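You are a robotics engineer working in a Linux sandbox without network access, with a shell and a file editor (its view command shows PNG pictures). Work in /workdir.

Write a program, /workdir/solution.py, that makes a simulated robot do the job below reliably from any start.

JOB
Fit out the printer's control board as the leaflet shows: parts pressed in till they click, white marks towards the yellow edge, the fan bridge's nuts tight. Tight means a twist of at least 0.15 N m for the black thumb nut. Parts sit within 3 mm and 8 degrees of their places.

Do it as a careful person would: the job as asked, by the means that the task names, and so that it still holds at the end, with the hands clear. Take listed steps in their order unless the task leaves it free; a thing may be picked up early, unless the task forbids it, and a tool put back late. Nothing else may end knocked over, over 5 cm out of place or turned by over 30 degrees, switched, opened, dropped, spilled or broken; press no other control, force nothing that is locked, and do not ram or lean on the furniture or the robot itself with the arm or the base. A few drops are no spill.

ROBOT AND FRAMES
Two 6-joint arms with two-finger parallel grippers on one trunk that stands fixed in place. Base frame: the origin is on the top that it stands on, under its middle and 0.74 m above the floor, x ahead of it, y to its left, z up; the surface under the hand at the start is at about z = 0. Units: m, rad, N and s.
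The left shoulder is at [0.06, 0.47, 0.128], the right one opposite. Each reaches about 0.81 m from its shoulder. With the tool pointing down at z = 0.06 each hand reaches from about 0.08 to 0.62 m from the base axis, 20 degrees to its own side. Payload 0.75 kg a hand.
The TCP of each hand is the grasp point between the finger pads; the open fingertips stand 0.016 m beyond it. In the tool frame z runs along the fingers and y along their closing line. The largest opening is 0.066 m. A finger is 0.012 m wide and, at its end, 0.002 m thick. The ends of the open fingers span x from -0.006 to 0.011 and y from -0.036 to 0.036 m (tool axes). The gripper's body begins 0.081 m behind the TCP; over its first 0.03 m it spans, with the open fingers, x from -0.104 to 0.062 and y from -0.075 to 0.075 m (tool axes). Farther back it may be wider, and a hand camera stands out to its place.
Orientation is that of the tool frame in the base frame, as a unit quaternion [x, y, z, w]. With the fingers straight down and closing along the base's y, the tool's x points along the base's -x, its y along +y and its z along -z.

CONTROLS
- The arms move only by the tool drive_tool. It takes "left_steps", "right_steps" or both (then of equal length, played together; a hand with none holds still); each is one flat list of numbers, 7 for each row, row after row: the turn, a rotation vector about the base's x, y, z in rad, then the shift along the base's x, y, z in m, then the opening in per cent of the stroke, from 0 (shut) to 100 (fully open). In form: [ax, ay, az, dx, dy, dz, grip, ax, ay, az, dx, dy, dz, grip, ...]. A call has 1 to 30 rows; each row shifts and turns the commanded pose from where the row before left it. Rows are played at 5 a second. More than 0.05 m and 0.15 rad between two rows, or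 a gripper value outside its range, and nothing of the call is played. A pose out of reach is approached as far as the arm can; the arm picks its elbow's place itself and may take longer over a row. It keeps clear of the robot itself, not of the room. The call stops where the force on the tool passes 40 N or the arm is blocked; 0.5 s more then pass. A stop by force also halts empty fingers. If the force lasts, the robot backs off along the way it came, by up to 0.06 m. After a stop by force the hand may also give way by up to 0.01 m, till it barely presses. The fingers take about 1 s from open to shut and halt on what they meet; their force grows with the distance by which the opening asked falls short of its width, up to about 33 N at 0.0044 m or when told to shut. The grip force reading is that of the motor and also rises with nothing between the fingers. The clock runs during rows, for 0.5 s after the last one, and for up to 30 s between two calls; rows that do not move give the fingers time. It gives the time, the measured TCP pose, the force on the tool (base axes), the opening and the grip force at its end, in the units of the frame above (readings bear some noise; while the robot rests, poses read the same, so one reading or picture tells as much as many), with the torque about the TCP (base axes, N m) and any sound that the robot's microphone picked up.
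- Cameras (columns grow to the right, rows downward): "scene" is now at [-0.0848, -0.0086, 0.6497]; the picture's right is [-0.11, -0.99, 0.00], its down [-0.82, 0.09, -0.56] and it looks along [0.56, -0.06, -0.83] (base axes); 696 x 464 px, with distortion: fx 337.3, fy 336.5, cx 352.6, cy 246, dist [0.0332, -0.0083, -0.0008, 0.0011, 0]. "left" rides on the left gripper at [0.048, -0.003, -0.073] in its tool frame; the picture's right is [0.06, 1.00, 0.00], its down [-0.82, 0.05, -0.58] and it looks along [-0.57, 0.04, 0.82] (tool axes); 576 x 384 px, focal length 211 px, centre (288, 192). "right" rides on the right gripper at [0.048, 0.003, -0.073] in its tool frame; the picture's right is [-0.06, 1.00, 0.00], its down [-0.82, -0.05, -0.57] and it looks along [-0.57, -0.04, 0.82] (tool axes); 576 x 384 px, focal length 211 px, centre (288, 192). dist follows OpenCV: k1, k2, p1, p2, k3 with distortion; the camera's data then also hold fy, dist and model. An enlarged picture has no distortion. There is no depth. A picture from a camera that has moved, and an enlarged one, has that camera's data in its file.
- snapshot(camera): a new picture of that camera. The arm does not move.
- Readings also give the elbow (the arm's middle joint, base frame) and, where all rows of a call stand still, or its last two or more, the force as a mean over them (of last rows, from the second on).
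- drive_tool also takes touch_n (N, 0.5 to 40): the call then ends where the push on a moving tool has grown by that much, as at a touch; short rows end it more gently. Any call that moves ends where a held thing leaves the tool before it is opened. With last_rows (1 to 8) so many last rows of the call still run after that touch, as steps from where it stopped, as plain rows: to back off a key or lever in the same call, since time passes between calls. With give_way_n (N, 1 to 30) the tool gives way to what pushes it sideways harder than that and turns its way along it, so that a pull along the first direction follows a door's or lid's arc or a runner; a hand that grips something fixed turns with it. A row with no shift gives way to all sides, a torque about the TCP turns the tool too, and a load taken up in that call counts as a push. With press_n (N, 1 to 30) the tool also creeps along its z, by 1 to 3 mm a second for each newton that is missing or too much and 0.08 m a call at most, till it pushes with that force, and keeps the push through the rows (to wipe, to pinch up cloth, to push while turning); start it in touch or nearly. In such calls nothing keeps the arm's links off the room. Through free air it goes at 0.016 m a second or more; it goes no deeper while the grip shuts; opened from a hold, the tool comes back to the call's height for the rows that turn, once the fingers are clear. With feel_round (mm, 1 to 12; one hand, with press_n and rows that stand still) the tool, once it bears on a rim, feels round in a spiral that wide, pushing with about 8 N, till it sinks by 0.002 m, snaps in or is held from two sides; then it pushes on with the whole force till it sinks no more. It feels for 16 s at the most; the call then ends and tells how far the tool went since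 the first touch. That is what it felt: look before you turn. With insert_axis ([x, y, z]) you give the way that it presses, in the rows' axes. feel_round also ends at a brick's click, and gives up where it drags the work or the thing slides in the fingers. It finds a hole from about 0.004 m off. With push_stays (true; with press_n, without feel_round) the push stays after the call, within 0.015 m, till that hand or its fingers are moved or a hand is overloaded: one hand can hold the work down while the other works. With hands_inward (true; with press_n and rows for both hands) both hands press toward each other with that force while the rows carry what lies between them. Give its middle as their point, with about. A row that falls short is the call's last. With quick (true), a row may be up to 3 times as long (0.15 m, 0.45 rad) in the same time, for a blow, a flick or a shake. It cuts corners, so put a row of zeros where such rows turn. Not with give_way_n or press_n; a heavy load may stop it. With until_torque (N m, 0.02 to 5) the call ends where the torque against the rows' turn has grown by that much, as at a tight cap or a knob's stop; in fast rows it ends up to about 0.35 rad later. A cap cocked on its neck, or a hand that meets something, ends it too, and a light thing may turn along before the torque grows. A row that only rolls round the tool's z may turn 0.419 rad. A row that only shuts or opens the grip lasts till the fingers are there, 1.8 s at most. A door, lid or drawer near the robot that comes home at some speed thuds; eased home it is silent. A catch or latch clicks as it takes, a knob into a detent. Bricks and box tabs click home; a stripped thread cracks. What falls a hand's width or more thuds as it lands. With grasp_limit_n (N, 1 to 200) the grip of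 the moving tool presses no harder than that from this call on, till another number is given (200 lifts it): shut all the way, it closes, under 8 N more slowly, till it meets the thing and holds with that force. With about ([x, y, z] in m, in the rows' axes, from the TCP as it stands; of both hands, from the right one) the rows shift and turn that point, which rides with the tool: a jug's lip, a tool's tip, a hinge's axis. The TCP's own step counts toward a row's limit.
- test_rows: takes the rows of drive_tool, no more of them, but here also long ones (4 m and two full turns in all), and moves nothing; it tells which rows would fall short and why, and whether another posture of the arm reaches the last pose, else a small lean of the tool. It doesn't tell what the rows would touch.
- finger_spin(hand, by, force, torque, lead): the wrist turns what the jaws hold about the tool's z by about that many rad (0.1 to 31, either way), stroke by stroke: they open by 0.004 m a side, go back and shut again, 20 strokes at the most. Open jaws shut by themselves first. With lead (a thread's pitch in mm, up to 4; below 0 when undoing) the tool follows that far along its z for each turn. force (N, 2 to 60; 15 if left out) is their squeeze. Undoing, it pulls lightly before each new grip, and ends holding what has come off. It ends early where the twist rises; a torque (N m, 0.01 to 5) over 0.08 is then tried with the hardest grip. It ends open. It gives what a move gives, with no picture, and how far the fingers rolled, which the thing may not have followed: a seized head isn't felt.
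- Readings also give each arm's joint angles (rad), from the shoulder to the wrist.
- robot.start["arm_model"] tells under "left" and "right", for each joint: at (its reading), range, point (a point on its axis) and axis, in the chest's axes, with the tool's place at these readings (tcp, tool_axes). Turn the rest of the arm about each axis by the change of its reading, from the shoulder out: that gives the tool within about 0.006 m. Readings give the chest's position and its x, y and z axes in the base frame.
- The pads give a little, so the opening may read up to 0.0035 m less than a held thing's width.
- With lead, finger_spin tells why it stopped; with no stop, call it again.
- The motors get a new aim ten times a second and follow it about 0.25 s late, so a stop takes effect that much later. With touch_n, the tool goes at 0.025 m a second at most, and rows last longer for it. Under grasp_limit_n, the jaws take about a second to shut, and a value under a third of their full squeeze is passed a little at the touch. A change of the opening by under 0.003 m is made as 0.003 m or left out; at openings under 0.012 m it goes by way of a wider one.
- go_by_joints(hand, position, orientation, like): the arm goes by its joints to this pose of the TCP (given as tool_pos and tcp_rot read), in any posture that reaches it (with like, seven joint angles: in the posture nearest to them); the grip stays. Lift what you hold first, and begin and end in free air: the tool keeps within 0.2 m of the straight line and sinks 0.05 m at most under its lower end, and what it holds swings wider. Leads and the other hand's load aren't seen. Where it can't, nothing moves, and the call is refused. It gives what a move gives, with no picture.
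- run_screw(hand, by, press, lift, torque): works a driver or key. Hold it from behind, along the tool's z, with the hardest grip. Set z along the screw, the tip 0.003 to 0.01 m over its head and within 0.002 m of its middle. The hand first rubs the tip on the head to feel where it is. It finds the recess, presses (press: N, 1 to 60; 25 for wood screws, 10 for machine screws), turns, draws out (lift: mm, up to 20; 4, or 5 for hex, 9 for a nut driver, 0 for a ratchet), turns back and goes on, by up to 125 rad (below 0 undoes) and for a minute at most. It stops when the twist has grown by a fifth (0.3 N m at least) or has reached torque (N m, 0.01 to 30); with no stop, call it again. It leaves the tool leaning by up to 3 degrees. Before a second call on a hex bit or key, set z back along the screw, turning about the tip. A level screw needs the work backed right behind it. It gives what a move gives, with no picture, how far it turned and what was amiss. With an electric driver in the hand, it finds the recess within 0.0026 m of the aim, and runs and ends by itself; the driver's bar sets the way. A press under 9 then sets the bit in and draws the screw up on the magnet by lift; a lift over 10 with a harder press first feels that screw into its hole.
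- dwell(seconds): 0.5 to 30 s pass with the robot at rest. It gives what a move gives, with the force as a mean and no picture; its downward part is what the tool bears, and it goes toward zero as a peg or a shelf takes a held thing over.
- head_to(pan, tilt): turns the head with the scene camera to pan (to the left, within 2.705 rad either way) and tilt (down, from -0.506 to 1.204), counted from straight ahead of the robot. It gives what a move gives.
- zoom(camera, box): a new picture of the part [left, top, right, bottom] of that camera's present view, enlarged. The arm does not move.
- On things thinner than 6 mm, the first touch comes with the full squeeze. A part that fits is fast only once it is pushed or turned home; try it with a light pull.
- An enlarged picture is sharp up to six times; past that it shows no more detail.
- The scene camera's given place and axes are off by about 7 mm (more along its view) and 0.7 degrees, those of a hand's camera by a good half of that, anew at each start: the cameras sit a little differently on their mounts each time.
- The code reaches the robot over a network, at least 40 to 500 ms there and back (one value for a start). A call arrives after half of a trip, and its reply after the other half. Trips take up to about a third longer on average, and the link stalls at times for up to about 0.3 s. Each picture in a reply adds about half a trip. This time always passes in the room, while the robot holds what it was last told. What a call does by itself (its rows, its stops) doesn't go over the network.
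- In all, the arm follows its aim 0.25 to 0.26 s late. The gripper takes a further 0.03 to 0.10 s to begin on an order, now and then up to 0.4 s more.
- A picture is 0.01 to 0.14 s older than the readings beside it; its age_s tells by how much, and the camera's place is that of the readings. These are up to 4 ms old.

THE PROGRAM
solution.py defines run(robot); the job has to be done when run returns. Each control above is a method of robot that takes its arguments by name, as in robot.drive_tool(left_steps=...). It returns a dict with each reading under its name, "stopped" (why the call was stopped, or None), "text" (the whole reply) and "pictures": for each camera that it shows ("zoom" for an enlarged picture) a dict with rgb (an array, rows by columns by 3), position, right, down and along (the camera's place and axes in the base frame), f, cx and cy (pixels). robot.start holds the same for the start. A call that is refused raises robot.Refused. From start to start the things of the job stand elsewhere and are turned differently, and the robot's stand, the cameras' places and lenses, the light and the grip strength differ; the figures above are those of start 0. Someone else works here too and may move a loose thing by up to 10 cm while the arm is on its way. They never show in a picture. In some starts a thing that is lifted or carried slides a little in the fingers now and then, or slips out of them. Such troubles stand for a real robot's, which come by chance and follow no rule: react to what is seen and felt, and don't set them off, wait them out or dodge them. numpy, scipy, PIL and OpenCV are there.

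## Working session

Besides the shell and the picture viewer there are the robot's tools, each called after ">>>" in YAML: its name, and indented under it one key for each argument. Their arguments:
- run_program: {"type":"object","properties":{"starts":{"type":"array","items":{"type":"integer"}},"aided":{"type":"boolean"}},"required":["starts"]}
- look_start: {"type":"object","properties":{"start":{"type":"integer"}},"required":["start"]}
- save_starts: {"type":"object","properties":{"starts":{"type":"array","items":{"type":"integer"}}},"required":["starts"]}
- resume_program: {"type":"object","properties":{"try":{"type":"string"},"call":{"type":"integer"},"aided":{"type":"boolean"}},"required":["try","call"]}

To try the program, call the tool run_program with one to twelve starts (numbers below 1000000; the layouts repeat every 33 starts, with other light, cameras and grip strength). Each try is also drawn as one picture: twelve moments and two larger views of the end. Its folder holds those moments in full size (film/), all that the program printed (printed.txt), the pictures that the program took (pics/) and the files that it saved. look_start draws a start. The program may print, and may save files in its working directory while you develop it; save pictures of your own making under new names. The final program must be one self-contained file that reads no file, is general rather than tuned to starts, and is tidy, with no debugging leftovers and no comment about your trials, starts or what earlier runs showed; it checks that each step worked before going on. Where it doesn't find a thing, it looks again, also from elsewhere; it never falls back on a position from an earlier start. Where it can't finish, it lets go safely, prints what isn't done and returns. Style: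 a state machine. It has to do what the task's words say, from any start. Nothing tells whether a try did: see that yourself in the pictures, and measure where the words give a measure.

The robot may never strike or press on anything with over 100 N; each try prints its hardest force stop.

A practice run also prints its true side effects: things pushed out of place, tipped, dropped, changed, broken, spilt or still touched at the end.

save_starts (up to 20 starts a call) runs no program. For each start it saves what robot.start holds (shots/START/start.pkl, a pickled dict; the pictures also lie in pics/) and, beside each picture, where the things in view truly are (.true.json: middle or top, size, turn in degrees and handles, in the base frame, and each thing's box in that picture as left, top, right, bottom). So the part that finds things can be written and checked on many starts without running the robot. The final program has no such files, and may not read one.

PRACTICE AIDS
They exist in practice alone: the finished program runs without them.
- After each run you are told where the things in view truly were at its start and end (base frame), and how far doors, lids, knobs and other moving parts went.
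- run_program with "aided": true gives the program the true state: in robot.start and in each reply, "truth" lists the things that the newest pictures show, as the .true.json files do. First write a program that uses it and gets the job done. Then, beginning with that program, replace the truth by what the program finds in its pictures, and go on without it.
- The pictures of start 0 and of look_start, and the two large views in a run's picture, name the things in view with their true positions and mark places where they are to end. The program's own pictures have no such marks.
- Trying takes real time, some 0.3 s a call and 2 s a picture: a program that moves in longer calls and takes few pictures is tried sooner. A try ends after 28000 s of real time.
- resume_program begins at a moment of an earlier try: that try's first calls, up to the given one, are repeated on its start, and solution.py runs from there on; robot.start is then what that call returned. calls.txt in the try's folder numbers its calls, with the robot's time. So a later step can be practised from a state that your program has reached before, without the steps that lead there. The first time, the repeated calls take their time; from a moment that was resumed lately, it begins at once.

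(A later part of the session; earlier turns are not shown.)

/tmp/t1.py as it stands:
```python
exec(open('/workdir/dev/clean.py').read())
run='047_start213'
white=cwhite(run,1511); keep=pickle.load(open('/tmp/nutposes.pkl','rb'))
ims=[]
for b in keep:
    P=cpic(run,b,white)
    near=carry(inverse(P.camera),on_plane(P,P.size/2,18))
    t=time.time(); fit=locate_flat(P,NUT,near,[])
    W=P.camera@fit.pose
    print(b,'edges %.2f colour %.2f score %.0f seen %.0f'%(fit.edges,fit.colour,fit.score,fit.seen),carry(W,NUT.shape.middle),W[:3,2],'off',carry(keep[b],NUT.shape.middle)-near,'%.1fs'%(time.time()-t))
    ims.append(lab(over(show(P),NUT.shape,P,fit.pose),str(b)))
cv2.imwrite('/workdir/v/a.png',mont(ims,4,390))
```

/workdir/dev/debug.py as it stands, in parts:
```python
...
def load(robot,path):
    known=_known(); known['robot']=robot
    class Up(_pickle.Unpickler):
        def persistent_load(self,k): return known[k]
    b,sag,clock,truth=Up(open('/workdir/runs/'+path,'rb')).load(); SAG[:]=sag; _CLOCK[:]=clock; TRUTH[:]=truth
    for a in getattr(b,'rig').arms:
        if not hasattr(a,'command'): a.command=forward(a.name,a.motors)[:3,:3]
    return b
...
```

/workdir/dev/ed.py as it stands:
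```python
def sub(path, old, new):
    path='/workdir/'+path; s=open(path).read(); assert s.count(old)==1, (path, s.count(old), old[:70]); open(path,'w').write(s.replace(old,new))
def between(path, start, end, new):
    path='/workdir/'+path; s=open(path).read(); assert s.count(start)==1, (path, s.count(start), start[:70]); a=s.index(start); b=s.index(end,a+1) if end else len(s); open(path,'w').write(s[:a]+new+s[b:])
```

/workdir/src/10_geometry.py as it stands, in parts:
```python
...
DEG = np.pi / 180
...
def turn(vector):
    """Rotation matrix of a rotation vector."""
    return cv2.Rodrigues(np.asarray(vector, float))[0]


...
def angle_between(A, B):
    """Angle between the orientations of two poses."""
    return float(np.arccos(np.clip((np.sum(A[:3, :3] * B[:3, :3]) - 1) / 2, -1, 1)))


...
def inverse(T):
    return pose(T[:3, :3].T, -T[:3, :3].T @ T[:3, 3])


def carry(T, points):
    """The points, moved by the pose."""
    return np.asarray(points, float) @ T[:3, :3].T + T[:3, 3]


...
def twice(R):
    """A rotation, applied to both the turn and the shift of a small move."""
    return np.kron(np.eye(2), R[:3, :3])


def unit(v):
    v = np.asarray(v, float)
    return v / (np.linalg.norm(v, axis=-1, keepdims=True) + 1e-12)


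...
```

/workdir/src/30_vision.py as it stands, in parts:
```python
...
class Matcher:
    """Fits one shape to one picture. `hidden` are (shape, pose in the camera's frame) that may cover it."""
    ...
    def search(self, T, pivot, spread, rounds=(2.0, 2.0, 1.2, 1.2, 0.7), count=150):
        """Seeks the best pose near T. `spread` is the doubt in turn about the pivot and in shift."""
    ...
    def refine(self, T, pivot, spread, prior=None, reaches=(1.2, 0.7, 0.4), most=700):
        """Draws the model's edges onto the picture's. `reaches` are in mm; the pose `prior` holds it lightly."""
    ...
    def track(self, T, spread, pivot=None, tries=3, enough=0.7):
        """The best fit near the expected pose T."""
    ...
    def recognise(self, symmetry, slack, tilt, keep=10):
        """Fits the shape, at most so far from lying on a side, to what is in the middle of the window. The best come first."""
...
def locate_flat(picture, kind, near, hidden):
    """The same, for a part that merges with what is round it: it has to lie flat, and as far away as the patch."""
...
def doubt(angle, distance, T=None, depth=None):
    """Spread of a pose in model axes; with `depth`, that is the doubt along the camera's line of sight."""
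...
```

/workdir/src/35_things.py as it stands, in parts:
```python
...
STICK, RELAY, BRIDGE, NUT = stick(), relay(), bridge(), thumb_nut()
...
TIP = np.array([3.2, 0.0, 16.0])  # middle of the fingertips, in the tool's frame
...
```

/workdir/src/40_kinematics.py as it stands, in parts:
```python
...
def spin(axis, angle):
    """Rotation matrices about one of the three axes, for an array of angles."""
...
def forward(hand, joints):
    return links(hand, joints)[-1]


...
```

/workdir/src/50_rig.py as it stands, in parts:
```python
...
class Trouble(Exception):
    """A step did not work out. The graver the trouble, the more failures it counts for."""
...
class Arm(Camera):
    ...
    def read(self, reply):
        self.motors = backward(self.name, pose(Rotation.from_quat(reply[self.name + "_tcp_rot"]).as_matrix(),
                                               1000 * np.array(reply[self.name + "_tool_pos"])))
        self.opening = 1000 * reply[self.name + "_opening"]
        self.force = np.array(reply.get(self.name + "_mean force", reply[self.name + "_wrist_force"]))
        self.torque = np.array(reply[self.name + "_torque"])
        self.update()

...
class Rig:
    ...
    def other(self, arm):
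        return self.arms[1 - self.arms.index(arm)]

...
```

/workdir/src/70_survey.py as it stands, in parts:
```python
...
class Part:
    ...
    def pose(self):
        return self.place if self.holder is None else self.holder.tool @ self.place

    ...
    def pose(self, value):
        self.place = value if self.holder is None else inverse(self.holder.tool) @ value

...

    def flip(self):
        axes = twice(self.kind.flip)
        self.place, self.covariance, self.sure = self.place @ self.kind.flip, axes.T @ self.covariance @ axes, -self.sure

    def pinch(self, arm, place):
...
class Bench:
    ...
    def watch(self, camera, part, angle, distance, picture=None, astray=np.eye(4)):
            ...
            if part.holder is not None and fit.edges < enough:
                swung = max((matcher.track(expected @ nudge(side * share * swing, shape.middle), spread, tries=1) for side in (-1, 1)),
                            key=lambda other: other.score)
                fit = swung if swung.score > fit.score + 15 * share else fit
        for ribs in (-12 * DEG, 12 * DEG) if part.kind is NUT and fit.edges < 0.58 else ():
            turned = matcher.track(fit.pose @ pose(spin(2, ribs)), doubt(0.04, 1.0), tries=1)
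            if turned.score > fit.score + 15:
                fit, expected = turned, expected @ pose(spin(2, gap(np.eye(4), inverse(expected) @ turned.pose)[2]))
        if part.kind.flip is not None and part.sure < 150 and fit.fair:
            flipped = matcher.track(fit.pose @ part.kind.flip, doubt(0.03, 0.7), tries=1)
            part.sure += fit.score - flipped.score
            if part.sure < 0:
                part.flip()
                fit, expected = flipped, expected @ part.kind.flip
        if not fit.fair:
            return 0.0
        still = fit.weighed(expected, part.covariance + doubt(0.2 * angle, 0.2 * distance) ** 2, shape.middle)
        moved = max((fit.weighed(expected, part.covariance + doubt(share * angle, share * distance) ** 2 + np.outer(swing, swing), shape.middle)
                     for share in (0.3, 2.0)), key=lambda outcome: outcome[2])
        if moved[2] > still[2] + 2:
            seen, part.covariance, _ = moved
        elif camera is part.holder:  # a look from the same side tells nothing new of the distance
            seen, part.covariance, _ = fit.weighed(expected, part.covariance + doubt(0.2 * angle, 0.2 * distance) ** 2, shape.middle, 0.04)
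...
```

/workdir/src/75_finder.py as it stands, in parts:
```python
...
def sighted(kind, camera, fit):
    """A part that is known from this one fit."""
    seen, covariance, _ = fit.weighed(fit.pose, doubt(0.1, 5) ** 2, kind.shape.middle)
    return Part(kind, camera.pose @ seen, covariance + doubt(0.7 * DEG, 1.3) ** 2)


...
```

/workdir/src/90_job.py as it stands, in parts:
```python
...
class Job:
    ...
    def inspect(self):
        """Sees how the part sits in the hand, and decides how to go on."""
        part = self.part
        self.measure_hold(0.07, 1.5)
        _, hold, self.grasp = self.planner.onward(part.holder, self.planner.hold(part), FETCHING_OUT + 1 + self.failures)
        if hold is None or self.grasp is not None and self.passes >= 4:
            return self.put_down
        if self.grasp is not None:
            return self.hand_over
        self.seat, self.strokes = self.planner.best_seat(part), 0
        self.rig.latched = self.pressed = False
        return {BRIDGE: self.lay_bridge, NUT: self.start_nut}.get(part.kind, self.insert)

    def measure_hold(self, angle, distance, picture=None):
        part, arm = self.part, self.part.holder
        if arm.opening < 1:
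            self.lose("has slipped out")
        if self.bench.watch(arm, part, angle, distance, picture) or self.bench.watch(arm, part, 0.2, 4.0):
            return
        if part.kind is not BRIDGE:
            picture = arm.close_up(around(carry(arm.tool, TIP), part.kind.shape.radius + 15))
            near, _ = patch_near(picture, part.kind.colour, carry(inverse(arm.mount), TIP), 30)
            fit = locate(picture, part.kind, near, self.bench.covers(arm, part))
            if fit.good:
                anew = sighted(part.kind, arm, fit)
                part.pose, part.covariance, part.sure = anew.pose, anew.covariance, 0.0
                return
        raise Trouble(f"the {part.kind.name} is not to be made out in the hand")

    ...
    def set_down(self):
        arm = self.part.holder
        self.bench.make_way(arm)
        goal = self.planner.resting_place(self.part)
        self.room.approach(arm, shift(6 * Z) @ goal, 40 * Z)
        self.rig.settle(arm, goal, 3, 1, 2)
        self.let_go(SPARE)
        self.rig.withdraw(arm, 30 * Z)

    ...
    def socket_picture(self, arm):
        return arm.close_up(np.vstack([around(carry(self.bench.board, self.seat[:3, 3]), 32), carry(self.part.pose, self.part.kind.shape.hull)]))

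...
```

```bash
cd /workdir && python3 - <<'EOF'
exec(open('/workdir/dev/ed.py').read())
sub('src/70_survey.py','''        if part.kind.flip is not None and part.sure < 150 and fit.fair:
            flipped = matcher.track(fit.pose @ part.kind.flip, doubt(0.03, 0.7), tries=1)
            part.sure += fit.score - flipped.score
''','''        from_below = part.kind is not NUT and unit(inverse(fit.pose)[:3, 3])[2] < -0.6  # there the parts look the same both ways
        if part.kind.flip is not None and part.sure < 150 and fit.fair and not from_below:
            flipped = matcher.track(fit.pose @ part.kind.flip, doubt(0.03, 0.7), tries=1)
            if flipped.score > fit.score:
                fit = max(fit, matcher.track(flipped.pose @ part.kind.flip, doubt(0.03, 0.7), tries=1), key=lambda other: other.score)
            part.sure += np.clip(fit.score - flipped.score, -100, 100)
''')
sub('src/90_job.py','''        part = self.part
        self.measure_hold(0.07, 1.5)
''','''        part = self.part
        part.sure = min(part.sure, 70)  # which way round it is has to show anew in every hold
        self.measure_hold(0.07, 1.5)
''')
sub('src/90_job.py','''            if fit.good:
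                anew = sighted(part.kind, arm, fit)
''','''            if fit.good:
                same = min(part.kind.symmetry, key=lambda S: angle_between(arm.pose @ fit.pose @ S, part.pose))
                anew = sighted(part.kind, arm, Matcher(picture, part.kind.shape, near).refine(fit.pose @ same, part.kind.shape.middle, doubt(0.03, 0.7)))
''')
EOF
python3 - <<'EOF'
import pickle,glob,numpy as np
def stream(path):
    out=[]
    with open(path,'rb') as f:
        while True:
            try: out.append(pickle.load(f))
            except EOFError: return out
L=stream('/workdir/runs/045_start95/calls.pkl'); print(type(L[70]), L[70] if not isinstance(L[70],dict) else {k:(v if len(str(v))<80 else str(v)[:80]) for k,v in L[70].items()})
EOF
```

```text
<class 'dict'> {'n': 116, 'control': 'drive_tool', 'args': "{'left_steps': [0.015787974741934246, -0.08930107045063122, -0.07650243127748775", 'clock': 239.9, 'stopped': None, 'arms': "{'left': {'motors': array([-0.92729112,  0.60596309,  0.91362531,  0.06153719,  "}
```

```bash
cd /workdir && python3 - <<'EOF'
exec(open('/workdir/dev/ed.py').read())
sub('src/90_job.py','''                same = min(part.kind.symmetry, key=lambda S: angle_between(arm.pose @ fit.pose @ S, part.pose))
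                anew = sighted(part.kind, arm, Matcher(picture, part.kind.shape, near).refine(fit.pose @ same, part.kind.shape.middle, doubt(0.03, 0.7)))
''','''                anew = sighted(part.kind, arm, fit)
                anew.turn(min(part.kind.symmetry, key=lambda S: angle_between(anew.pose @ S, part.pose)))
''')
sub('src/70_survey.py','''    def flip(self):
        axes = twice(self.kind.flip)
        self.place, self.covariance, self.sure = self.place @ self.kind.flip, axes.T @ self.covariance @ axes, -self.sure
''','''    def turn(self, by):
        """Takes it to be turned in a way that leaves it looking much the same."""
        self.place, self.covariance = self.place @ by, twice(by).T @ self.covariance @ twice(by)
''')
sub('src/70_survey.py','''                part.flip()
                fit, expected = flipped, expected @ part.kind.flip
''','''                part.turn(part.kind.flip)
                fit, expected, part.sure = flipped, expected @ part.kind.flip, -part.sure
''')
sub('src/90_job.py','''        arm = self.part.holder
        picture = self.socket_picture(arm)
        self.measure_hold(0.03, 0.7, picture)
''','''        arm, held = self.part.holder, self.part.place
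        picture = self.socket_picture(arm)
        self.measure_hold(0.03, 0.7, picture)
        if angle_between(held, self.part.place) > 50 * DEG:
            raise Trouble(f"the {self.part.kind.name} is not held as it seemed")
''')
EOF
grep -n "flip()" src/*.py dev/debug.py; cd /tmp; cat > t6.py <<'EOF'
exec(open('/workdir/dev/lib.py').read())
def carries(run):
    L=stream(f'/workdir/runs/{run}/calls.pkl'); out=[]
    for a,b in zip(L,L[1:]):
        if b['control']!='drive_tool': continue
        for h in ('left','right'):
            s=b['args'].get(h+'_steps')
            if s is None: continue
            s=np.reshape(s,(-1,7)); A=a['arms'][h]
            if s[0,6]==0 and A['opening']>2 and len(s)>5:
                T=forward(h,A['motors']); pts=[]
                for r in s:
                    T=pose(turn(r[:3])@T[:3,:3],T[:3,3]+1000*r[3:6]); pts.append(carry(T,TIP))
                out.append(np.array(pts))
    return out
print(stream('/workdir/runs/045_start95/calls.pkl')[70]['arms']['left'].keys())
C=[c for d in sorted(glob.glob('/workdir/runs/04[45]_start*')) for c in carries(d.split('/')[-1])]
P=np.vstack(C); print(len(C),len(P))
H,_,_=np.histogram2d(P[:,0],P[:,2],[[-100,0,50,100,150,200,300,800],[0,60,100,150,200,250,300,600]]); print((100*H/len(P)).round(1))
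EOF
python3 t6.py
```

```text
dict_keys(['motors', 'joints', 'aim', 'tool', 'force', 'torque', 'opening'])
1456 24996
[[ 0.   0.   0.   0.   0.   0.   0. ]
 [ 0.2  0.1  0.2  0.1  0.   0.   0. ]
 [ 0.4  0.4  0.3  0.3  0.2  0.1  0. ]
 [ 0.9  0.9  1.3  1.   0.7  0.3  0.1]
 [ 1.   1.7  4.7  5.   1.6  0.4  0.2]
 [ 2.6  3.1  7.3 10.9  3.5  0.5  0.3]
 [ 5.3  4.  24.  10.4  4.2  1.4  0.5]]
```

```bash
cd /workdir && python3 - <<'EOF'
exec(open('/workdir/dev/ed.py').read())
between('src/30_vision.py','def locate_flat(picture','def shape_may_cover','''def locate_flat(picture, kind, near, hidden):
    """The same, for a part that merges with what is round it: it has to lie flat, and as far away as the patch."""
    shape, matcher = kind.shape, Matcher(picture, kind.shape, near, hidden, 14)

    def fitted(T):
        T = matcher.search(T, shape.middle, doubt(0.1, 1.2, T, 0.3), (1.2, 1.2, 0.7), 100)
        return matcher.refine(T, shape.middle, doubt(0.1, 1.5, T, 4), reaches=(1.6, 1.2, 0.7, 0.4))

    fits = [fitted(T) for T in matcher.recognise(kind.symmetry, 8, 13 * DEG, 24)]
    for _ in range(2):
        fits = sorted(fits, key=lambda fit: -fit.edges)[:3]
        fits += [fitted(fit.pose @ S @ pose(spin(2, ribs))) for fit in fits for S in (np.eye(4), kind.flip) if S is not None
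                 for ribs in (-12 * DEG, 0, 12 * DEG)]
    return max(fits, key=lambda fit: fit.edges)


''')
EOF
cd /tmp; python3 t1.py; python3 t1.py | cut -c1-100
```

```text
1493 edges 0.51 colour 1.00 score 349 seen 135 [266.53 -74.39  12.6 ] [ 0.96  0.28 -0.  ] off [ 1.9  11.81 -2.47] 0.7s
1496 edges 0.36 colour 1.00 score 281 seen 145 [263.36 -84.63  14.11] [ 0.94  0.28 -0.19] off [-3.66  7.88  3.15] 0.6s
1779 edges 0.47 colour 1.00 score 292 seen 150 [273.83 -84.61  17.92] [ 0.96  0.28 -0.02] off [-1.55 -2.54 -7.66] 0.6s
1783 edges 0.47 colour 1.00 score 296 seen 147 [265.63 -76.86  11.71] [ 0.96  0.28 -0.  ] off [-0.56  8.94  1.79] 0.6s
2228 edges 0.33 colour 1.00 score 220 seen 163 [271.44 -86.78  16.52] [ 0.95  0.26 -0.16] off [-4.06 -3.44 -2.72] 0.6s
2231 edges 0.45 colour 1.00 score 284 seen 143 [273.32 -85.36  20.23] [ 0.96  0.27 -0.02] off [ -3.23  -2.44 -10.21] 0.6s
2599 edges 0.42 colour 1.00 score 259 seen 160 [274.27 -86.05  14.66] [ 0.96  0.29 -0.01] off [-4.45 -2.42 -2.66] 0.6s
2602 edges 0.44 colour 1.00 score 284 seen 147 [273.62 -84.29  17.25] [ 0.96  0.28 -0.03] off [-0.57 -4.16 -7.79] 0.6s
1493 edges 0.51 colour 1.00 score 349 seen 135 [266.53 -74.39  12.6 ] [ 0.96  0.28 -0.  ] off [ 1.9 
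1496 edges 0.36 colour 1.00 score 281 seen 145 [263.36 -84.63  14.11] [ 0.94  0.28 -0.19] off [-3.66
1779 edges 0.47 colour 1.00 score 292 seen 150 [273.83 -84.61  17.92] [ 0.96  0.28 -0.02] off [-1.55
1783 edges 0.47 colour 1.00 score 296 seen 147 [265.63 -76.86  11.71] [ 0.96  0.28 -0.  ] off [-0.56
2228 edges 0.33 colour 1.00 score 220 seen 163 [271.44 -86.78  16.52] [ 0.95  0.26 -0.16] off [-4.06
2231 edges 0.45 colour 1.00 score 284 seen 143 [273.32 -85.36  20.23] [ 0.96  0.27 -0.02] off [ -3.2
2599 edges 0.42 colour 1.00 score 259 seen 160 [274.27 -86.05  14.66] [ 0.96  0.29 -0.01] off [-4.45
2602 edges 0.44 colour 1.00 score 284 seen 147 [273.62 -84.29  17.25] [ 0.96  0.28 -0.03] off [-0.57
```

```bash
cd /workdir && cat src/75_finder.py && cat src/30_vision.py
```

```text
# ---------------------------------------------------------------------------------------------
# Finding parts
# ---------------------------------------------------------------------------------------------

KINDS = list(dict.fromkeys(kind for kind, _ in PLAN))


def usual_area(kind):
    """About how much of its own colour a part shows."""
    if kind is BRIDGE:
        return 1500.0
    size = kind.body.solids[0][0].max(0) - kind.body.solids[0][0].min(0)
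    return max(250.0, 0.6 * float(size @ np.roll(size, 1)))


def sighted(kind, camera, fit):
    """A part that is known from this one fit."""
    seen, covariance, _ = fit.weighed(fit.pose, doubt(0.1, 5) ** 2, kind.shape.middle)
    return Part(kind, camera.pose @ seen, covariance + doubt(0.7 * DEG, 1.3) ** 2)


def agree(a, b):
    """Whether two sightings are of one part, lying the same way."""
    turns = [S @ F for S in a.kind.symmetry for F in (np.eye(4), a.kind.flip) if F is not None]
    return a.kind is b.kind and norm(a.middle - b.middle) < 5 and min(angle_between(a.pose @ T, b.pose) for T in turns) < 10 * DEG


class Finder:
    """Seeks patches of colour with all cameras, and recognises them from close by."""

    def __init__(self, bench):
        self.bench, self.rig, self.room = bench, bench.rig, bench.room
        self.dismissed = []  # patches that were examined in vain, each with whether it was for the bridge

    def scan(self, camera, picture):
        """Brings the patches up to date from a picture."""
        bench = self.bench
        known = [(MAST, np.eye(4)), (BASES, np.eye(4)), (LEAFLET, bench.leaflet), (FITTINGS, bench.board)] + bench.mounted()
        known += [(part.kind.body, part.pose) for part in bench.parts if part.holder is not None]
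        known += [thing for arm in self.rig.arms for thing in arm.fingers() + [(PALM, arm.tool)] * (arm is not camera)]
        for spot in find_spots(picture, known, bench.board, bench.mat):
            same = [old for old in bench.spots if old.colour == spot.colour and norm(old.at - spot.at) < 22]
            explained = any(part.kind.body.distance(carry(inverse(part.pose), spot.at)) < 12 for part in bench.parts)
            if not explained and all(old.area < 1.5 * spot.area for old in same):
                bench.spots = [old for old in bench.spots if old not in same] + [spot]

    def survey(self):
        """Looks over the whole bench with the scene camera."""
        for arm in self.rig.arms:
            self.bench.park(arm)
        self.bench.spots = []
        for x, y in itertools.product((170, 450), (-460, -155, 155, 460)):
            self.scan(self.rig.scene, self.rig.scene.close_up(around((x, y, 10), (165, 175, 30))))

    def look_at(self, target, distances, slope=57 * DEG, earlier=()):
        """Brings a hand's camera to look at a point, from another side than earlier cameras. Returns that arm, or None."""
        for arm in sorted(self.rig.arms, key=lambda arm: norm(SHOULDERS[arm.name] - target)):
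            if arm.load is not None:
                continue
            self.bench.make_way(arm)
            postures = self.bench.viewpoints(arm, target, distances, 2500)
            if len(postures):
                eyes = (forward(arm.name, postures) @ arm.mount)[:, :3, 3] - target
                cost = 0.5 * np.abs(postures - arm.joints).max(1) + ((np.arcsin(unit(eyes)[:, 2]) - slope) / (12 * DEG)) ** 2
                cost += (np.linalg.norm(eyes, axis=1) - distances[0]) / 60
                for camera in earlier:
                    cost += 12 * np.maximum(0, unit(eyes) @ unit(camera[:3, 3] - target) - 0.7)
                arm.grip = FULL_OPENING
                self.room.travel(arm, postures[cost.argmin()])
                return arm
        return None

    def look_around(self, target):
        arm = self.look_at(target, (230, 300), 65 * DEG)
        if arm is not None:
            self.scan(arm, arm.snapshot())

    def examine(self, spot):
        """Looks closely at a patch, from several sides. Returns the part that it is, if any."""
        bench = self.bench
        bench.spots.remove(spot)
        wanted = [kind for kind in KINDS if kind.colour == spot.colour and kind is not BRIDGE
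                  and sum(kind is k for k, _ in PLAN) > sum(kind is k for k, _ in bench.fitted)]
        at, cameras, guesses = spot.at, [], []
        for attempt in range(5):
            arm = self.look_at(at, (125, 220), earlier=cameras)
            if arm is None:
                break
            cameras.append(arm.pose)
            part, fit = self.identify(arm, wanted, at, guesses[-2:])
            if part is not None:
                if any(agree(part, guess) for guess in guesses) or fit.edges > 0.7 and fit.colour > 0.6:
                    return part
                guesses, at = guesses + [part], np.r_[part.middle[:2], at[2]]
            elif attempt >= 2 * len(guesses) + (spot.area > 100 or spot.colour not in PATCH_SIZES):
                break
        return None

    def identify(self, arm, kinds, at, guesses):
        """The part of one of these kinds that the hand's camera shows near a point, if any, and its fit."""
        bench, size = self.bench, max(kind.shape.radius for kind in kinds)
        picture = arm.close_up(around(at, size + 18))
        near, area = patch_near(picture, kinds[0].colour, carry(inverse(arm.pose), at), size + 18)
        if area < 10:
            return None, None
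        near = self.on_bench(picture, near, at[2])
        picture = arm.close_up(around(carry(arm.pose, near), size + 2))
        hidden = bench.covers(arm, kinds)
        fits = [(kind, locate(picture, kind, near, hidden)) for kind in kinds]
        fits += [(guess.kind, Matcher(picture, guess.kind.shape, near, hidden).track(inverse(arm.pose) @ guess.pose, doubt(0.08, 3)))
                 for guess in guesses]
        for kind, fit in sorted(fits, key=lambda pair: -pair[1].score):
            middle = carry(arm.pose @ fit.pose, kind.shape.middle)
            if (fit.good and fit.score > 60 and fit.seen > 2.5 * kind.shape.radius and -12 < bench.afloat(kind, arm.pose @ fit.pose) < 8
                    and all(shape.distance(carry(inverse(place), middle)) > 1 for shape, place in bench.mounted())):
                return sighted(kind, arm, fit), fit
        return None, None

    def on_bench(self, picture, near, height):
        """Moves a point along its line of sight to the height at which a part's middle would be there."""
        at = on_plane(picture, picture.project(near), height)
        if height < 30:
            at = on_plane(picture, picture.project(near), 18 if self.bench.on_mat(at) else 10)
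        return carry(inverse(picture.camera), at)

    def note(self, part):
        bench, to_part = self.bench, inverse(part.pose)
        bench.parts = [old for old in bench.parts if norm(old.middle - part.middle) > 15] + [part]
        bench.spots = [spot for spot in bench.spots if part.kind.body.distance(carry(to_part, spot.at)) > 10]

    def examine_bridge(self, spot):
        """Fits the bridge, in any direction, to a patch that may be one of its fans or both."""
        bench = self.bench
        arm = self.look_at(spot.at, (220, 280), 68 * DEG)
        if arm is None:
            return None
        picture = arm.close_up(around(spot.at, (150, 150, 20)))
        matcher, fits = Matcher(picture, BRIDGE.shape, None, bench.covers(arm, spot)), []
        heights = [spot.at[2]] + [BOARD_HEIGHT + 30, BOARD_HEIGHT + 48] * over_board(bench.board, spot.at)
        for height, angle, fan in itertools.product(heights, np.arange(0, np.pi, 12 * DEG), (-30, 0, 30)):
            middle = self.on_bench(picture, carry(inverse(arm.pose), spot.at), height)
            T = pose(arm.pose[:3, :3].T @ spin(2, angle), middle) @ shift((0, fan, -10))
            fits.append((matcher.cues.scorer(T, matcher.sight(T, 150, 200))(np.zeros((1, 6)), middle, 2.0)[0], T))
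        fits = [matcher.track(T, doubt(0.07, 5)) for _, T in sorted(fits, key=lambda pair: -pair[0])[:4]]
        fit = max(fits, key=lambda fit: fit.score)
        return sighted(BRIDGE, arm, fit) if fit.good and fit.seen > 300 else None

    def looks(self, kind, near):
        """Ever wider searches for patches. The place where a part was last seen counts as one."""
        if near is not None:
            yield self.look_around(near)
            self.bench.spots.append(Spot(kind.colour, near, usual_area(kind)))
        yield None
        for _ in range(2):
            yield self.survey()
            board = self.bench.board
            places = [carry(board, (x, y, 10 - BOARD_HEIGHT)) for x, y in ((125, 90), (125, -90), (0, 170), (0, -170))]
            places += [carry(board, 10 * Z)] + [np.array([x, side * y, 10.0]) for side in (-1, 1)
                                                for x, y in ((130, 120), (170, 330), (400, 330), (560, 330), (400, 570), (170, 620))]
            for place in places if near is None else sorted(places, key=lambda place: norm(place - near)):
                yield self.look_around(place)
            self.dismissed = []

    def find(self, kind, near=None):
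        """A loose part of this kind, or None; `near` is where one was last seen."""
        bench = self.bench

        def known():
            return [part for part in bench.parts if part.kind is kind]

        def odds(spot):
            away = norm(spot.at - (bench.board[:3, 3] if near is None else near))
            clutter = over_board(bench.board, spot.at) and (near is None or kind.colour in ("green", "black"))
            clutter |= out_of_bounds(bench.mat, spot.at)
            return abs(np.log(spot.area / usual_area(kind))) + max(0.0, away - 450 * (near is None)) / 200 + 1.5 * clutter

        def is_dismissed(spot):
            return any(bridge == (kind is BRIDGE) and old.colour == spot.colour and norm(old.at - spot.at) < 15 for old, bridge in self.dismissed)

        if known():
            return known()[0]
        for count, _ in enumerate(self.looks(kind, near)):
            for _ in range(4):
                spots = [spot for spot in bench.spots if spot.colour == kind.colour and odds(spot) < 1.5 + 0.5 * count and not is_dismissed(spot)]
                if not spots:
                    break
                spot = min(spots, key=odds)
                self.dismissed.append((spot, kind is BRIDGE))
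                part = self.examine_bridge(spot) if kind is BRIDGE else self.examine(spot)
                if part is not None:
                    self.dismissed.pop()
                    self.note(part)
                if known():
                    return known()[0]
        return None
# ---------------------------------------------------------------------------------------------
# Matching models to pictures
# ---------------------------------------------------------------------------------------------

def ramp(value, middle, width):
    return np.clip((value - middle) / width + 0.5, 0, 1)


def colour_maps(rgb, sheen=0.0):
    """For each colour, how much every pixel looks like it, if it may be paler by a share; a lit white is about 1."""
    hue, saturation, value = cv2.split(cv2.cvtColor(np.ascontiguousarray(rgb, "f") + 0.02, cv2.COLOR_RGB2HSV))
    maps = [np.exp(-0.5 * (((hue - h + 180) % 360 - 180) / spread) ** 4 / 4) * ramp(saturation / (1 - sheen), least, 0.2)
            * ramp(value, 0.08, 0.06) for h, spread, least in HUES.values()]
    plain = 1 - ramp(saturation, 0.33, 0.2)
    dark = 1 - ramp(value, 0.52, 0.3)
    return np.array(maps + [dark * np.maximum(plain, 1 - ramp(value, 0.15, 0.1)),
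                            plain * ramp(value, 0.3, 0.3), 0.5 + 0.2 * plain], "f")


class Picture:
    """A pinhole picture, balanced to white, with the pose of its camera in the base frame."""

    def __init__(self, rgb, focal, centre, camera):
        self.rgb, self.focal, self.centre, self.camera = rgb, float(focal), np.array(centre, float), camera
        self.size = np.array(rgb.shape[1::-1])
        self._tone = None

    @classmethod
    def of(cls, shot, white):
        u, _, vt = np.linalg.svd(np.c_[shot["right"], shot["down"], shot["along"]])
        rgb = shot["rgb"]
        if "dist" in shot:
            lens = np.array([[shot["f"], 0, shot["cx"]], [0, shot["fy"], shot["cy"]], [0, 0, 1.0]])
            pinhole = lens.copy()
            pinhole[1, 1] = shot["f"]
            rgb = cv2.undistort(rgb, lens, np.array(shot["dist"], float), None, pinhole)
        return cls(rgb.astype("f") / np.asarray(white, "f"), shot["f"], (shot["cx"] - 0.5, shot["cy"] - 0.5),
                   pose(u @ vt, 1000 * np.array(shot["position"])))

    @property
    def tone(self):
        """The picture with its shadows lifted, for finding edges."""
        if self._tone is None:
            self._tone = cv2.GaussianBlur(np.sqrt(self.rgb + 0.02) * 230, (0, 0), 0.8)
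        return self._tone

    def project(self, points):
        """Pixels of points in the camera's frame."""
        return self.focal * points[..., :2] / np.maximum(points[..., 2:], 1.0) + self.centre

    def ray(self, pixel):
        pixel = np.asarray(pixel, float)
        return unit(np.concatenate([(pixel - self.centre) / self.focal, np.ones(pixel.shape[:-1] + (1,))], -1))

    def shows(self, points, margin=3):
        pixel = self.project(points)
        return (points[..., 2] > 15) & np.all((pixel >= margin) & (pixel <= self.size - 1 - margin), axis=-1)

    def scaled(self, factor):
        size = np.maximum(8, np.round(self.size * factor)).astype(int)
        factor = size[0] / self.size[0]
        rgb = cv2.resize(self.rgb, None, fx=factor, fy=factor, interpolation=cv2.INTER_AREA)
        return Picture(rgb, self.focal * factor, (self.centre + 0.5) * factor - 0.5, self.camera)

    def window(self, target, half_width, scale):
        """A square picture that looks straight at a point of the camera's frame, `scale` pixels to the mm."""
        focal, half = scale * norm(target), int(half_width * scale)
        source = self.scaled(1.5 * focal / self.focal) if focal < 0.6 * self.focal else self
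        R = align(Z, target)
        lens = [np.array([[f, 0, c[0]], [0, f, c[1]], [0, 0, 1.0]])
                for f, c in ((source.focal, source.centre), (focal, (half, half)))]
        rgb = cv2.warpPerspective(source.rgb, lens[0] @ R @ np.linalg.inv(lens[1]), (2 * half + 1,) * 2,
                                  flags=cv2.INTER_LINEAR | cv2.WARP_INVERSE_MAP, borderMode=cv2.BORDER_REPLICATE)
        return Picture(rgb, focal, (half, half), self.camera @ pose(R)), pose(R)


class Cues:
    """Maps that score a model's face points by their colour and its edge points by their direction."""
    BINS = 12

    def __init__(self, picture, surroundings=True):
        self.picture = picture
        likeness = colour_maps(picture.rgb)
        telling = 1.0
        if surroundings:
            cell = np.clip(np.sqrt(picture.rgb) * 17, 0, 19).astype(int) @ np.array([400, 20, 1])
< truncated lines 283-375 >
...) + self.information @ noise @ noise.T)
        information, hold = damping @ self.information, np.linalg.inv(covariance)
        back = gap(np.eye(4), inverse(self.pose) @ expected, pivot)
        pull, after = damping @ self.pull + hold @ back, np.linalg.inv(information + hold)
        odds = (pull @ after @ pull - back @ hold @ back - np.linalg.slogdet(np.eye(6) + covariance @ information)[1]) / 2
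        return self.pose @ nudge(after @ pull, pivot), after, odds


class Matcher:
    """Fits one shape to one picture. `hidden` are (shape, pose in the camera's frame) that may cover it."""

    def __init__(self, picture, shape, near, hidden=(), margin=10.0):
        self.picture, self.shape, self.hidden = picture, shape, hidden
        self.large = shape.radius > 60
        if self.large:
            self.coarse, self.to_coarse = picture.scaled(min(1.0, 260 / picture.size[0])), np.eye(4)
        else:
            self.coarse, from_coarse = picture.window(near, shape.radius + margin, 2.0)
            self.to_coarse = inverse(from_coarse)
        self.cues = Cues(self.coarse, surroundings=not self.large)

    def nearness(self, T):
        """How much larger the shape looks at this pose than at the distance that scores are reckoned for."""
        return 1.0 if self.large else self.coarse.focal / 2 / norm(carry(T, self.shape.middle))

    def sight(self, T, faces, edges):
        eye = inverse(T)[:3, 3]

        def wanted(points):
            points = carry(T, points)
            keep = self.picture.shows(points)
            for shape, place in self.hidden:
                k = np.flatnonzero(keep & shape_may_cover(shape, place, points))
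                if len(k):
                    keep[k] = shape.cast(inverse(place)[:3, 3], points[k] @ place[:3, :3])[0] > 0.995
            return keep

        if self.large:
            distance = norm(carry(T, self.shape.middle))
            low, high = [(self.picture.size * s - self.picture.centre) / self.picture.focal * distance for s in (0, 1)]
            corners = carry(T, self.shape.hull)
            if corners[:, 2].min() > 15:
                spread = corners[:, :2] / corners[:, 2:] * distance
                low, high = np.maximum(low, spread.min(0)), np.minimum(high, spread.max(0))
            rays, area = ray_grid(low, np.maximum(high, low + 1), distance, 2 * faces, T[:3, :3].T)
        else:
            rays, area = self.shape.rays_from(eye, faces)
        return self.shape.sight(eye, rays, area, wanted, edges)

    def search(self, T, pivot, spread, rounds=(2.0, 2.0, 1.2, 1.2, 0.7), count=150):
        """Seeks the best pose near T. `spread` is the doubt in turn about the pivot and in shift."""
        sight = self.sight(T, 260, 320)
        if len(sight.edge) < 8:
            return T
        start = self.to_coarse @ T
        score, centre = self.cues.scorer(start, sight), carry(start, pivot)
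        root = twice(start) @ spread
        pixel = norm(centre) / self.coarse.focal
        reach = np.sqrt((root[3:5] ** 2).sum(1)).max()
        mean, scatter = np.zeros(6), np.eye(6)
        if reach > 2 * pixel:
            line = np.linspace(-2.5, 2.5, int(np.clip(5 * reach / (2 * pixel), 5, 31)) | 1)
            across = np.linalg.svd(root[3:5])[2][:2]
            tries = np.array(list(itertools.product(line, line))) @ across
            mean = tries[np.argmax(score(tries @ root.T, centre, rounds[0]) - 0.004 * (tries ** 2).sum(1))]
            scatter -= across.T @ across * (1 - min(1.0, 2.5 * pixel / reach))
        for blur in rounds:
            tries = mean + RANDOM.normal(size=(count, 6)) @ scatter.T
            tries[0] = mean
            order = np.argsort(0.002 * (tries ** 2).sum(1) - score(tries @ root.T, centre, blur))
            best, weight = tries[order[:count // 10]], np.linspace(2, 0.2, count // 10)
            drift = best - mean
            mean = weight @ best / weight.sum()
            scatter = np.linalg.cholesky(0.75 * (drift.T * weight) @ drift / weight.sum() + 0.2 * scatter @ scatter.T
                                         + 1e-6 * np.eye(6))
        return inverse(self.to_coarse) @ nudge(root @ mean, centre) @ start

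    def edge_offsets(self, T, sight, reach):
        """Seeks each edge point's edge across its direction: the normals, offsets in pixels and contrasts."""
        picture, points = self.picture, carry(T, sight.edge)
        pixel = picture.project(points)
        along = unit(picture.project(points + 0.1 * sight.tangent @ T[:3, :3].T) - pixel)
        normal = np.c_[-along[:, 1], along[:, 0]]
        step = max(0.6, reach / 9)
        offsets = np.arange(-int(reach / step) - 2, int(reach / step) + 3) * step
        line = (pixel[:, None] + offsets[None, :, None] * normal[:, None]).astype("f")
        stride = max(1.3, 0.25 * picture.focal / points[:, 2].mean())
        profiles = [cv2.remap(picture.tone, line + (s * stride * along[:, None]).astype("f"), None, cv2.INTER_LINEAR,
                              borderMode=cv2.BORDER_REPLICATE) for s in (-1, 0, 1)]
        mean = sum(profiles) / 3
        rise, aslant = (mean[:, 2:] - mean[:, :-2]) / (2 * step), (profiles[2] - profiles[0])[:, 1:-1] / (2 * stride)
        contrast = np.sqrt(np.einsum("ijk,ijk->ij", rise, rise))
        clean = contrast - 1.5 * np.sqrt(np.einsum("ijk,ijk->ij", aslant, aslant))
        offsets = offsets[1:-1]
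        peak = (contrast[:, 1:-1] >= contrast[:, :-2]) & (contrast[:, 1:-1] >= contrast[:, 2:])
        merit = peak * np.sqrt(np.clip(clean[:, 1:-1], 0, 25)) * np.exp(-(offsets[1:-1] / reach) ** 2)
        row, k = np.arange(len(pixel)), merit.argmax(1) + 1
        a, b, c = contrast[row, k - 1], contrast[row, k], contrast[row, k + 1]
        offset = offsets[k] + step * np.clip(0.5 * (a - c) / (a - 2 * b + c - 1e-6), -0.5, 0.5)
        return normal, offset, np.where(merit.max(1) > 0, clean[row, k], 0) * picture.shows(points)

    def jacobian(self, T, points, normal, pivot):
        """Pixels that edge points move along their normals per turn about the pivot and shift, in model axes."""
        seen = carry(T, points)
        depth = seen[:, 2:]
        pull = self.picture.focal * np.c_[normal / depth, -(normal * seen[:, :2]).sum(1)[:, None] / depth ** 2]
        pull = pull @ T[:3, :3]
        return np.c_[np.cross(points - pivot, pull), pull]

    def refine(self, T, pivot, spread, prior=None, reaches=(1.2, 0.7, 0.4), most=700):
        """Draws the model's edges onto the picture's. `reaches` are in mm; the pose `prior` holds it lightly."""
        prior = T if prior is None else prior
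        hold = np.diag([0.0] * 6 + [EDGE_BIAS ** -2])
        hold[:6, :6] = np.linalg.inv(spread @ spread.T)
        scale = self.picture.focal / norm(carry(T, pivot))
        sight = None
        for n, reach in enumerate(reaches):
            if n % 2 == 0:
                sight = self.sight(T, 300 if n >= len(reaches) - 2 else 1, most)
            if len(sight.edge) < 8:
                return Fit(T)
            reach = max(reach * scale, 1.5 + reach * 1.5)
            for _ in range(2):
                normal, offset, contrast = self.edge_offsets(T, sight, reach)
                J = self.jacobian(T, sight.edge, normal, pivot)
                J = np.c_[J, (J[:, 3:] * sight.outward).sum(1)]
                found = np.clip((contrast - 0.7) / 2.5, 0, 1)
                trust = found * sight.edge_weight / (3 * max(1.0, 0.12 * scale) ** 2)
                back, step = np.r_[gap(np.eye(4), inverse(T) @ prior, pivot), 0], np.zeros(7)
                for width in (0.6, 0.35, 0.22, 0.22):
                    weight = trust / (1 + ((offset - J @ step) / (width * reach)) ** 2) ** 2
                    information = (J.T * weight) @ J
                    step = np.linalg.solve(information + hold, (J.T * weight) @ offset + hold @ back)
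                T = T @ nudge(step[:6], pivot)
        information = information[:6, :6] - np.outer(information[6, :6], information[6, :6]) / (information + hold)[6, 6]
        match = found * np.exp(-0.5 * ((offset - J @ step) / max(0.7, 0.14 * scale)) ** 2)
        pixel = self.coarse.project(carry(self.to_coarse @ T, sight.face))
        colour = self.cues.lookup(0.7, sight.colour, pixel[:, 0], pixel[:, 1])
        length, size = sight.edge_weight.sum(), self.nearness(T)
        return Fit(T, float(match @ sight.edge_weight / length), float(np.mean(colour > -0.2)) if len(colour) else 0.0,
                   float(colour.sum() * sight.face_area * size ** 2 + EDGE_WORTH * (match - 0.35) @ sight.edge_weight * size),
                   float(length), information, (hold @ (step - back))[:6])

    def track(self, T, spread, pivot=None, tries=3, enough=0.7):
        """The best fit near the expected pose T."""
        pivot = self.shape.middle if pivot is None else pivot
        fits = [self.refine(T, pivot, spread)]
        for _ in range(tries):
            if len(fits) > 1 and max(fits, key=lambda fit: fit.score).edges > enough:
                break
            fits.append(self.refine(self.search(T, pivot, spread), pivot, spread, T))
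        return max(fits, key=lambda fit: fit.score)

    def templates(self, distance):
        """The shape as seen from all round: per view its orientation, flat points, colours, directions, weights."""
        key = 170.0 if distance < 350 else 750.0
        if key not in self.shape.templates:
            views = []
            for k in np.arange(110) + 0.5:
                height, bearing = 1 - k / 55, k * 2.399963
                flat = np.sqrt(1 - height ** 2)
                R = facing([flat * np.cos(bearing), flat * np.sin(bearing), height]).T
                eye = self.shape.middle - key * R[2]
                sight = self.shape.sight(eye, *self.shape.rays_from(eye, 70), most=150)
                local = (np.vstack([sight.face, sight.edge]) - eye) @ R.T
                along = sight.tangent @ R.T
                weight = np.r_[np.full(len(sight.face), sight.face_area), EDGE_WORTH * sight.edge_weight]
                views.append((R, (key * (local[:, 0] + 1j * local[:, 1]) / local[:, 2]).astype("F"), sight.colour,
                              np.arctan2(along[:, 1], along[:, 0]), weight.astype("f")))
            self.shape.templates[key] = views
        return self.shape.templates[key]

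    def recognise(self, symmetry, slack, tilt, keep=10):
        """Fits the shape, at most so far from lying on a side, to what is in the middle of the window. The best come first."""
        distance, sides = self.coarse.focal / 2.0, np.vstack([S[:3, :3] for S in symmetry])
        all_rolls = np.arange(24) * np.pi / 12
        ups = self.coarse.camera[2, :3] @ spin(2, all_rolls)
        line = np.arange(-slack, slack + 0.1, 2.0)
        shifts = (line[:, None] + 1j * line).ravel().astype("F")
        guesses = []
        for R, flat, colours, directions, weight in self.templates(distance):
            rolls = all_rolls[np.abs(ups @ R @ sides.T).max(1) > np.cos(tilt)]
            body = colours == np.bincount(colours).argmax()
            offset = flat[:len(colours)][body].mean()
            spots = 2.0 * (np.exp(1j * rolls).astype("F")[:, None, None] * (flat - offset) + shifts[:, None])
            layers = self.cues.layers(colours, directions + rolls[:, None])[:, None]
            half = np.float32(self.coarse.centre[0])
            scores = self.cues.lookup(2.0, layers, spots.real + half, spots.imag + half) @ weight
            for k in np.argsort(-scores.max(1))[:3]:
                at = shifts[scores[k].argmax()] - np.exp(1j * rolls[k]) * offset
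                guesses.append((scores[k].max(), turn(rolls[k] * Z) @ R, [at.real, at.imag, distance]))
        chosen = []
        for _, R, at in sorted(guesses, key=lambda guess: -guess[0]):
            T = inverse(self.to_coarse) @ pose(R, at) @ shift(-self.shape.middle)
            if all(angle_between(T @ S, other) > 28 * DEG for other in chosen for S in symmetry):
                chosen.append(T)
                if len(chosen) == keep:
                    break
        return chosen


def patch_near(picture, colour, near, reach):
    """The middle of the largest patch of a colour near a point of the camera's frame, and its area."""
    window, from_window = picture.window(near, reach, 2.0)
    mask = cv2.GaussianBlur(Cues(window).sharp[COLOURS.index(colour)], (0, 0), 1.5) > 0.1
    count, _, stats, middles = cv2.connectedComponentsWithStats(mask.astype("u1"))
    if count < 2:
        return near, 0.0
    k = 1 + np.argmax(stats[1:, 4] * np.exp(-((middles[1:] - window.centre) ** 2).sum(1) / 2 / 24 ** 2))
    return from_window[:3, :3] @ window.ray(middles[k]) * norm(near), stats[k, 4] / 4


def locate(picture, kind, near, hidden):
    """The best fit of a kind of part, in any orientation, at a patch of its colour."""
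    shape, fits = kind.shape, []
    matcher = Matcher(picture, shape, near, hidden)
    for T in matcher.recognise(kind.symmetry, 2, 90 * DEG):
        spread = doubt(0.16, 1.5, T, 0.04 * norm(near))
        T = matcher.search(T, shape.middle, spread, (2.0, 1.2, 1.2, 0.7), 100)
        fits.append(matcher.refine(T, shape.middle, spread, most=400))
    fits = sorted(fits, key=lambda fit: -fit.score)[:2]
    guesses = [fit.pose @ S for fit in fits for S in (np.eye(4), kind.flip) if S is not None]
    fits += [matcher.track(T, doubt(0.07, 1.0, T, 0.03 * norm(near)), tries=1) for T in guesses]
    return max(fits, key=lambda fit: fit.score)


def locate_flat(picture, kind, near, hidden):
    """The same, for a part that merges with what is round it: it has to lie flat, and as far away as the patch."""
    shape, matcher = kind.shape, Matcher(picture, kind.shape, near, hidden, 14)

    def fitted(T):
        T = matcher.search(T, shape.middle, doubt(0.1, 1.2, T, 0.3), (1.2, 1.2, 0.7), 100)
        return matcher.refine(T, shape.middle, doubt(0.1, 1.5, T, 4), reaches=(1.6, 1.2, 0.7, 0.4))

    fits = [fitted(T) for T in matcher.recognise(kind.symmetry, 8, 13 * DEG, 24)]
    for _ in range(2):
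        fits = sorted(fits, key=lambda fit: -fit.edges)[:3]
        fits += [fitted(fit.pose @ S @ pose(spin(2, ribs))) for fit in fits for S in (np.eye(4), kind.flip) if S is not None
                 for ribs in (-12 * DEG, 0, 12 * DEG)]
    return max(fits, key=lambda fit: fit.edges)


def shape_may_cover(shape, place, points):
    """Whether the rays to these points of the camera's frame pass the shape's bounding sphere."""
    middle = carry(place, shape.middle)
    rays = unit(points)
    return np.linalg.norm(middle - (rays @ middle)[:, None] * rays, axis=1) < shape.radius


def doubt(angle, distance, T=None, depth=None):
    """Spread of a pose in model axes; with `depth`, that is the doubt along the camera's line of sight."""
    spread = np.diag([angle] * 3 + [distance] * 3).astype(float)
    if depth is not None:
        ray = unit(inverse(T)[:3, 3])
        spread[3:, 3:] += (depth - distance) * np.outer(ray, ray)
    return spread
```

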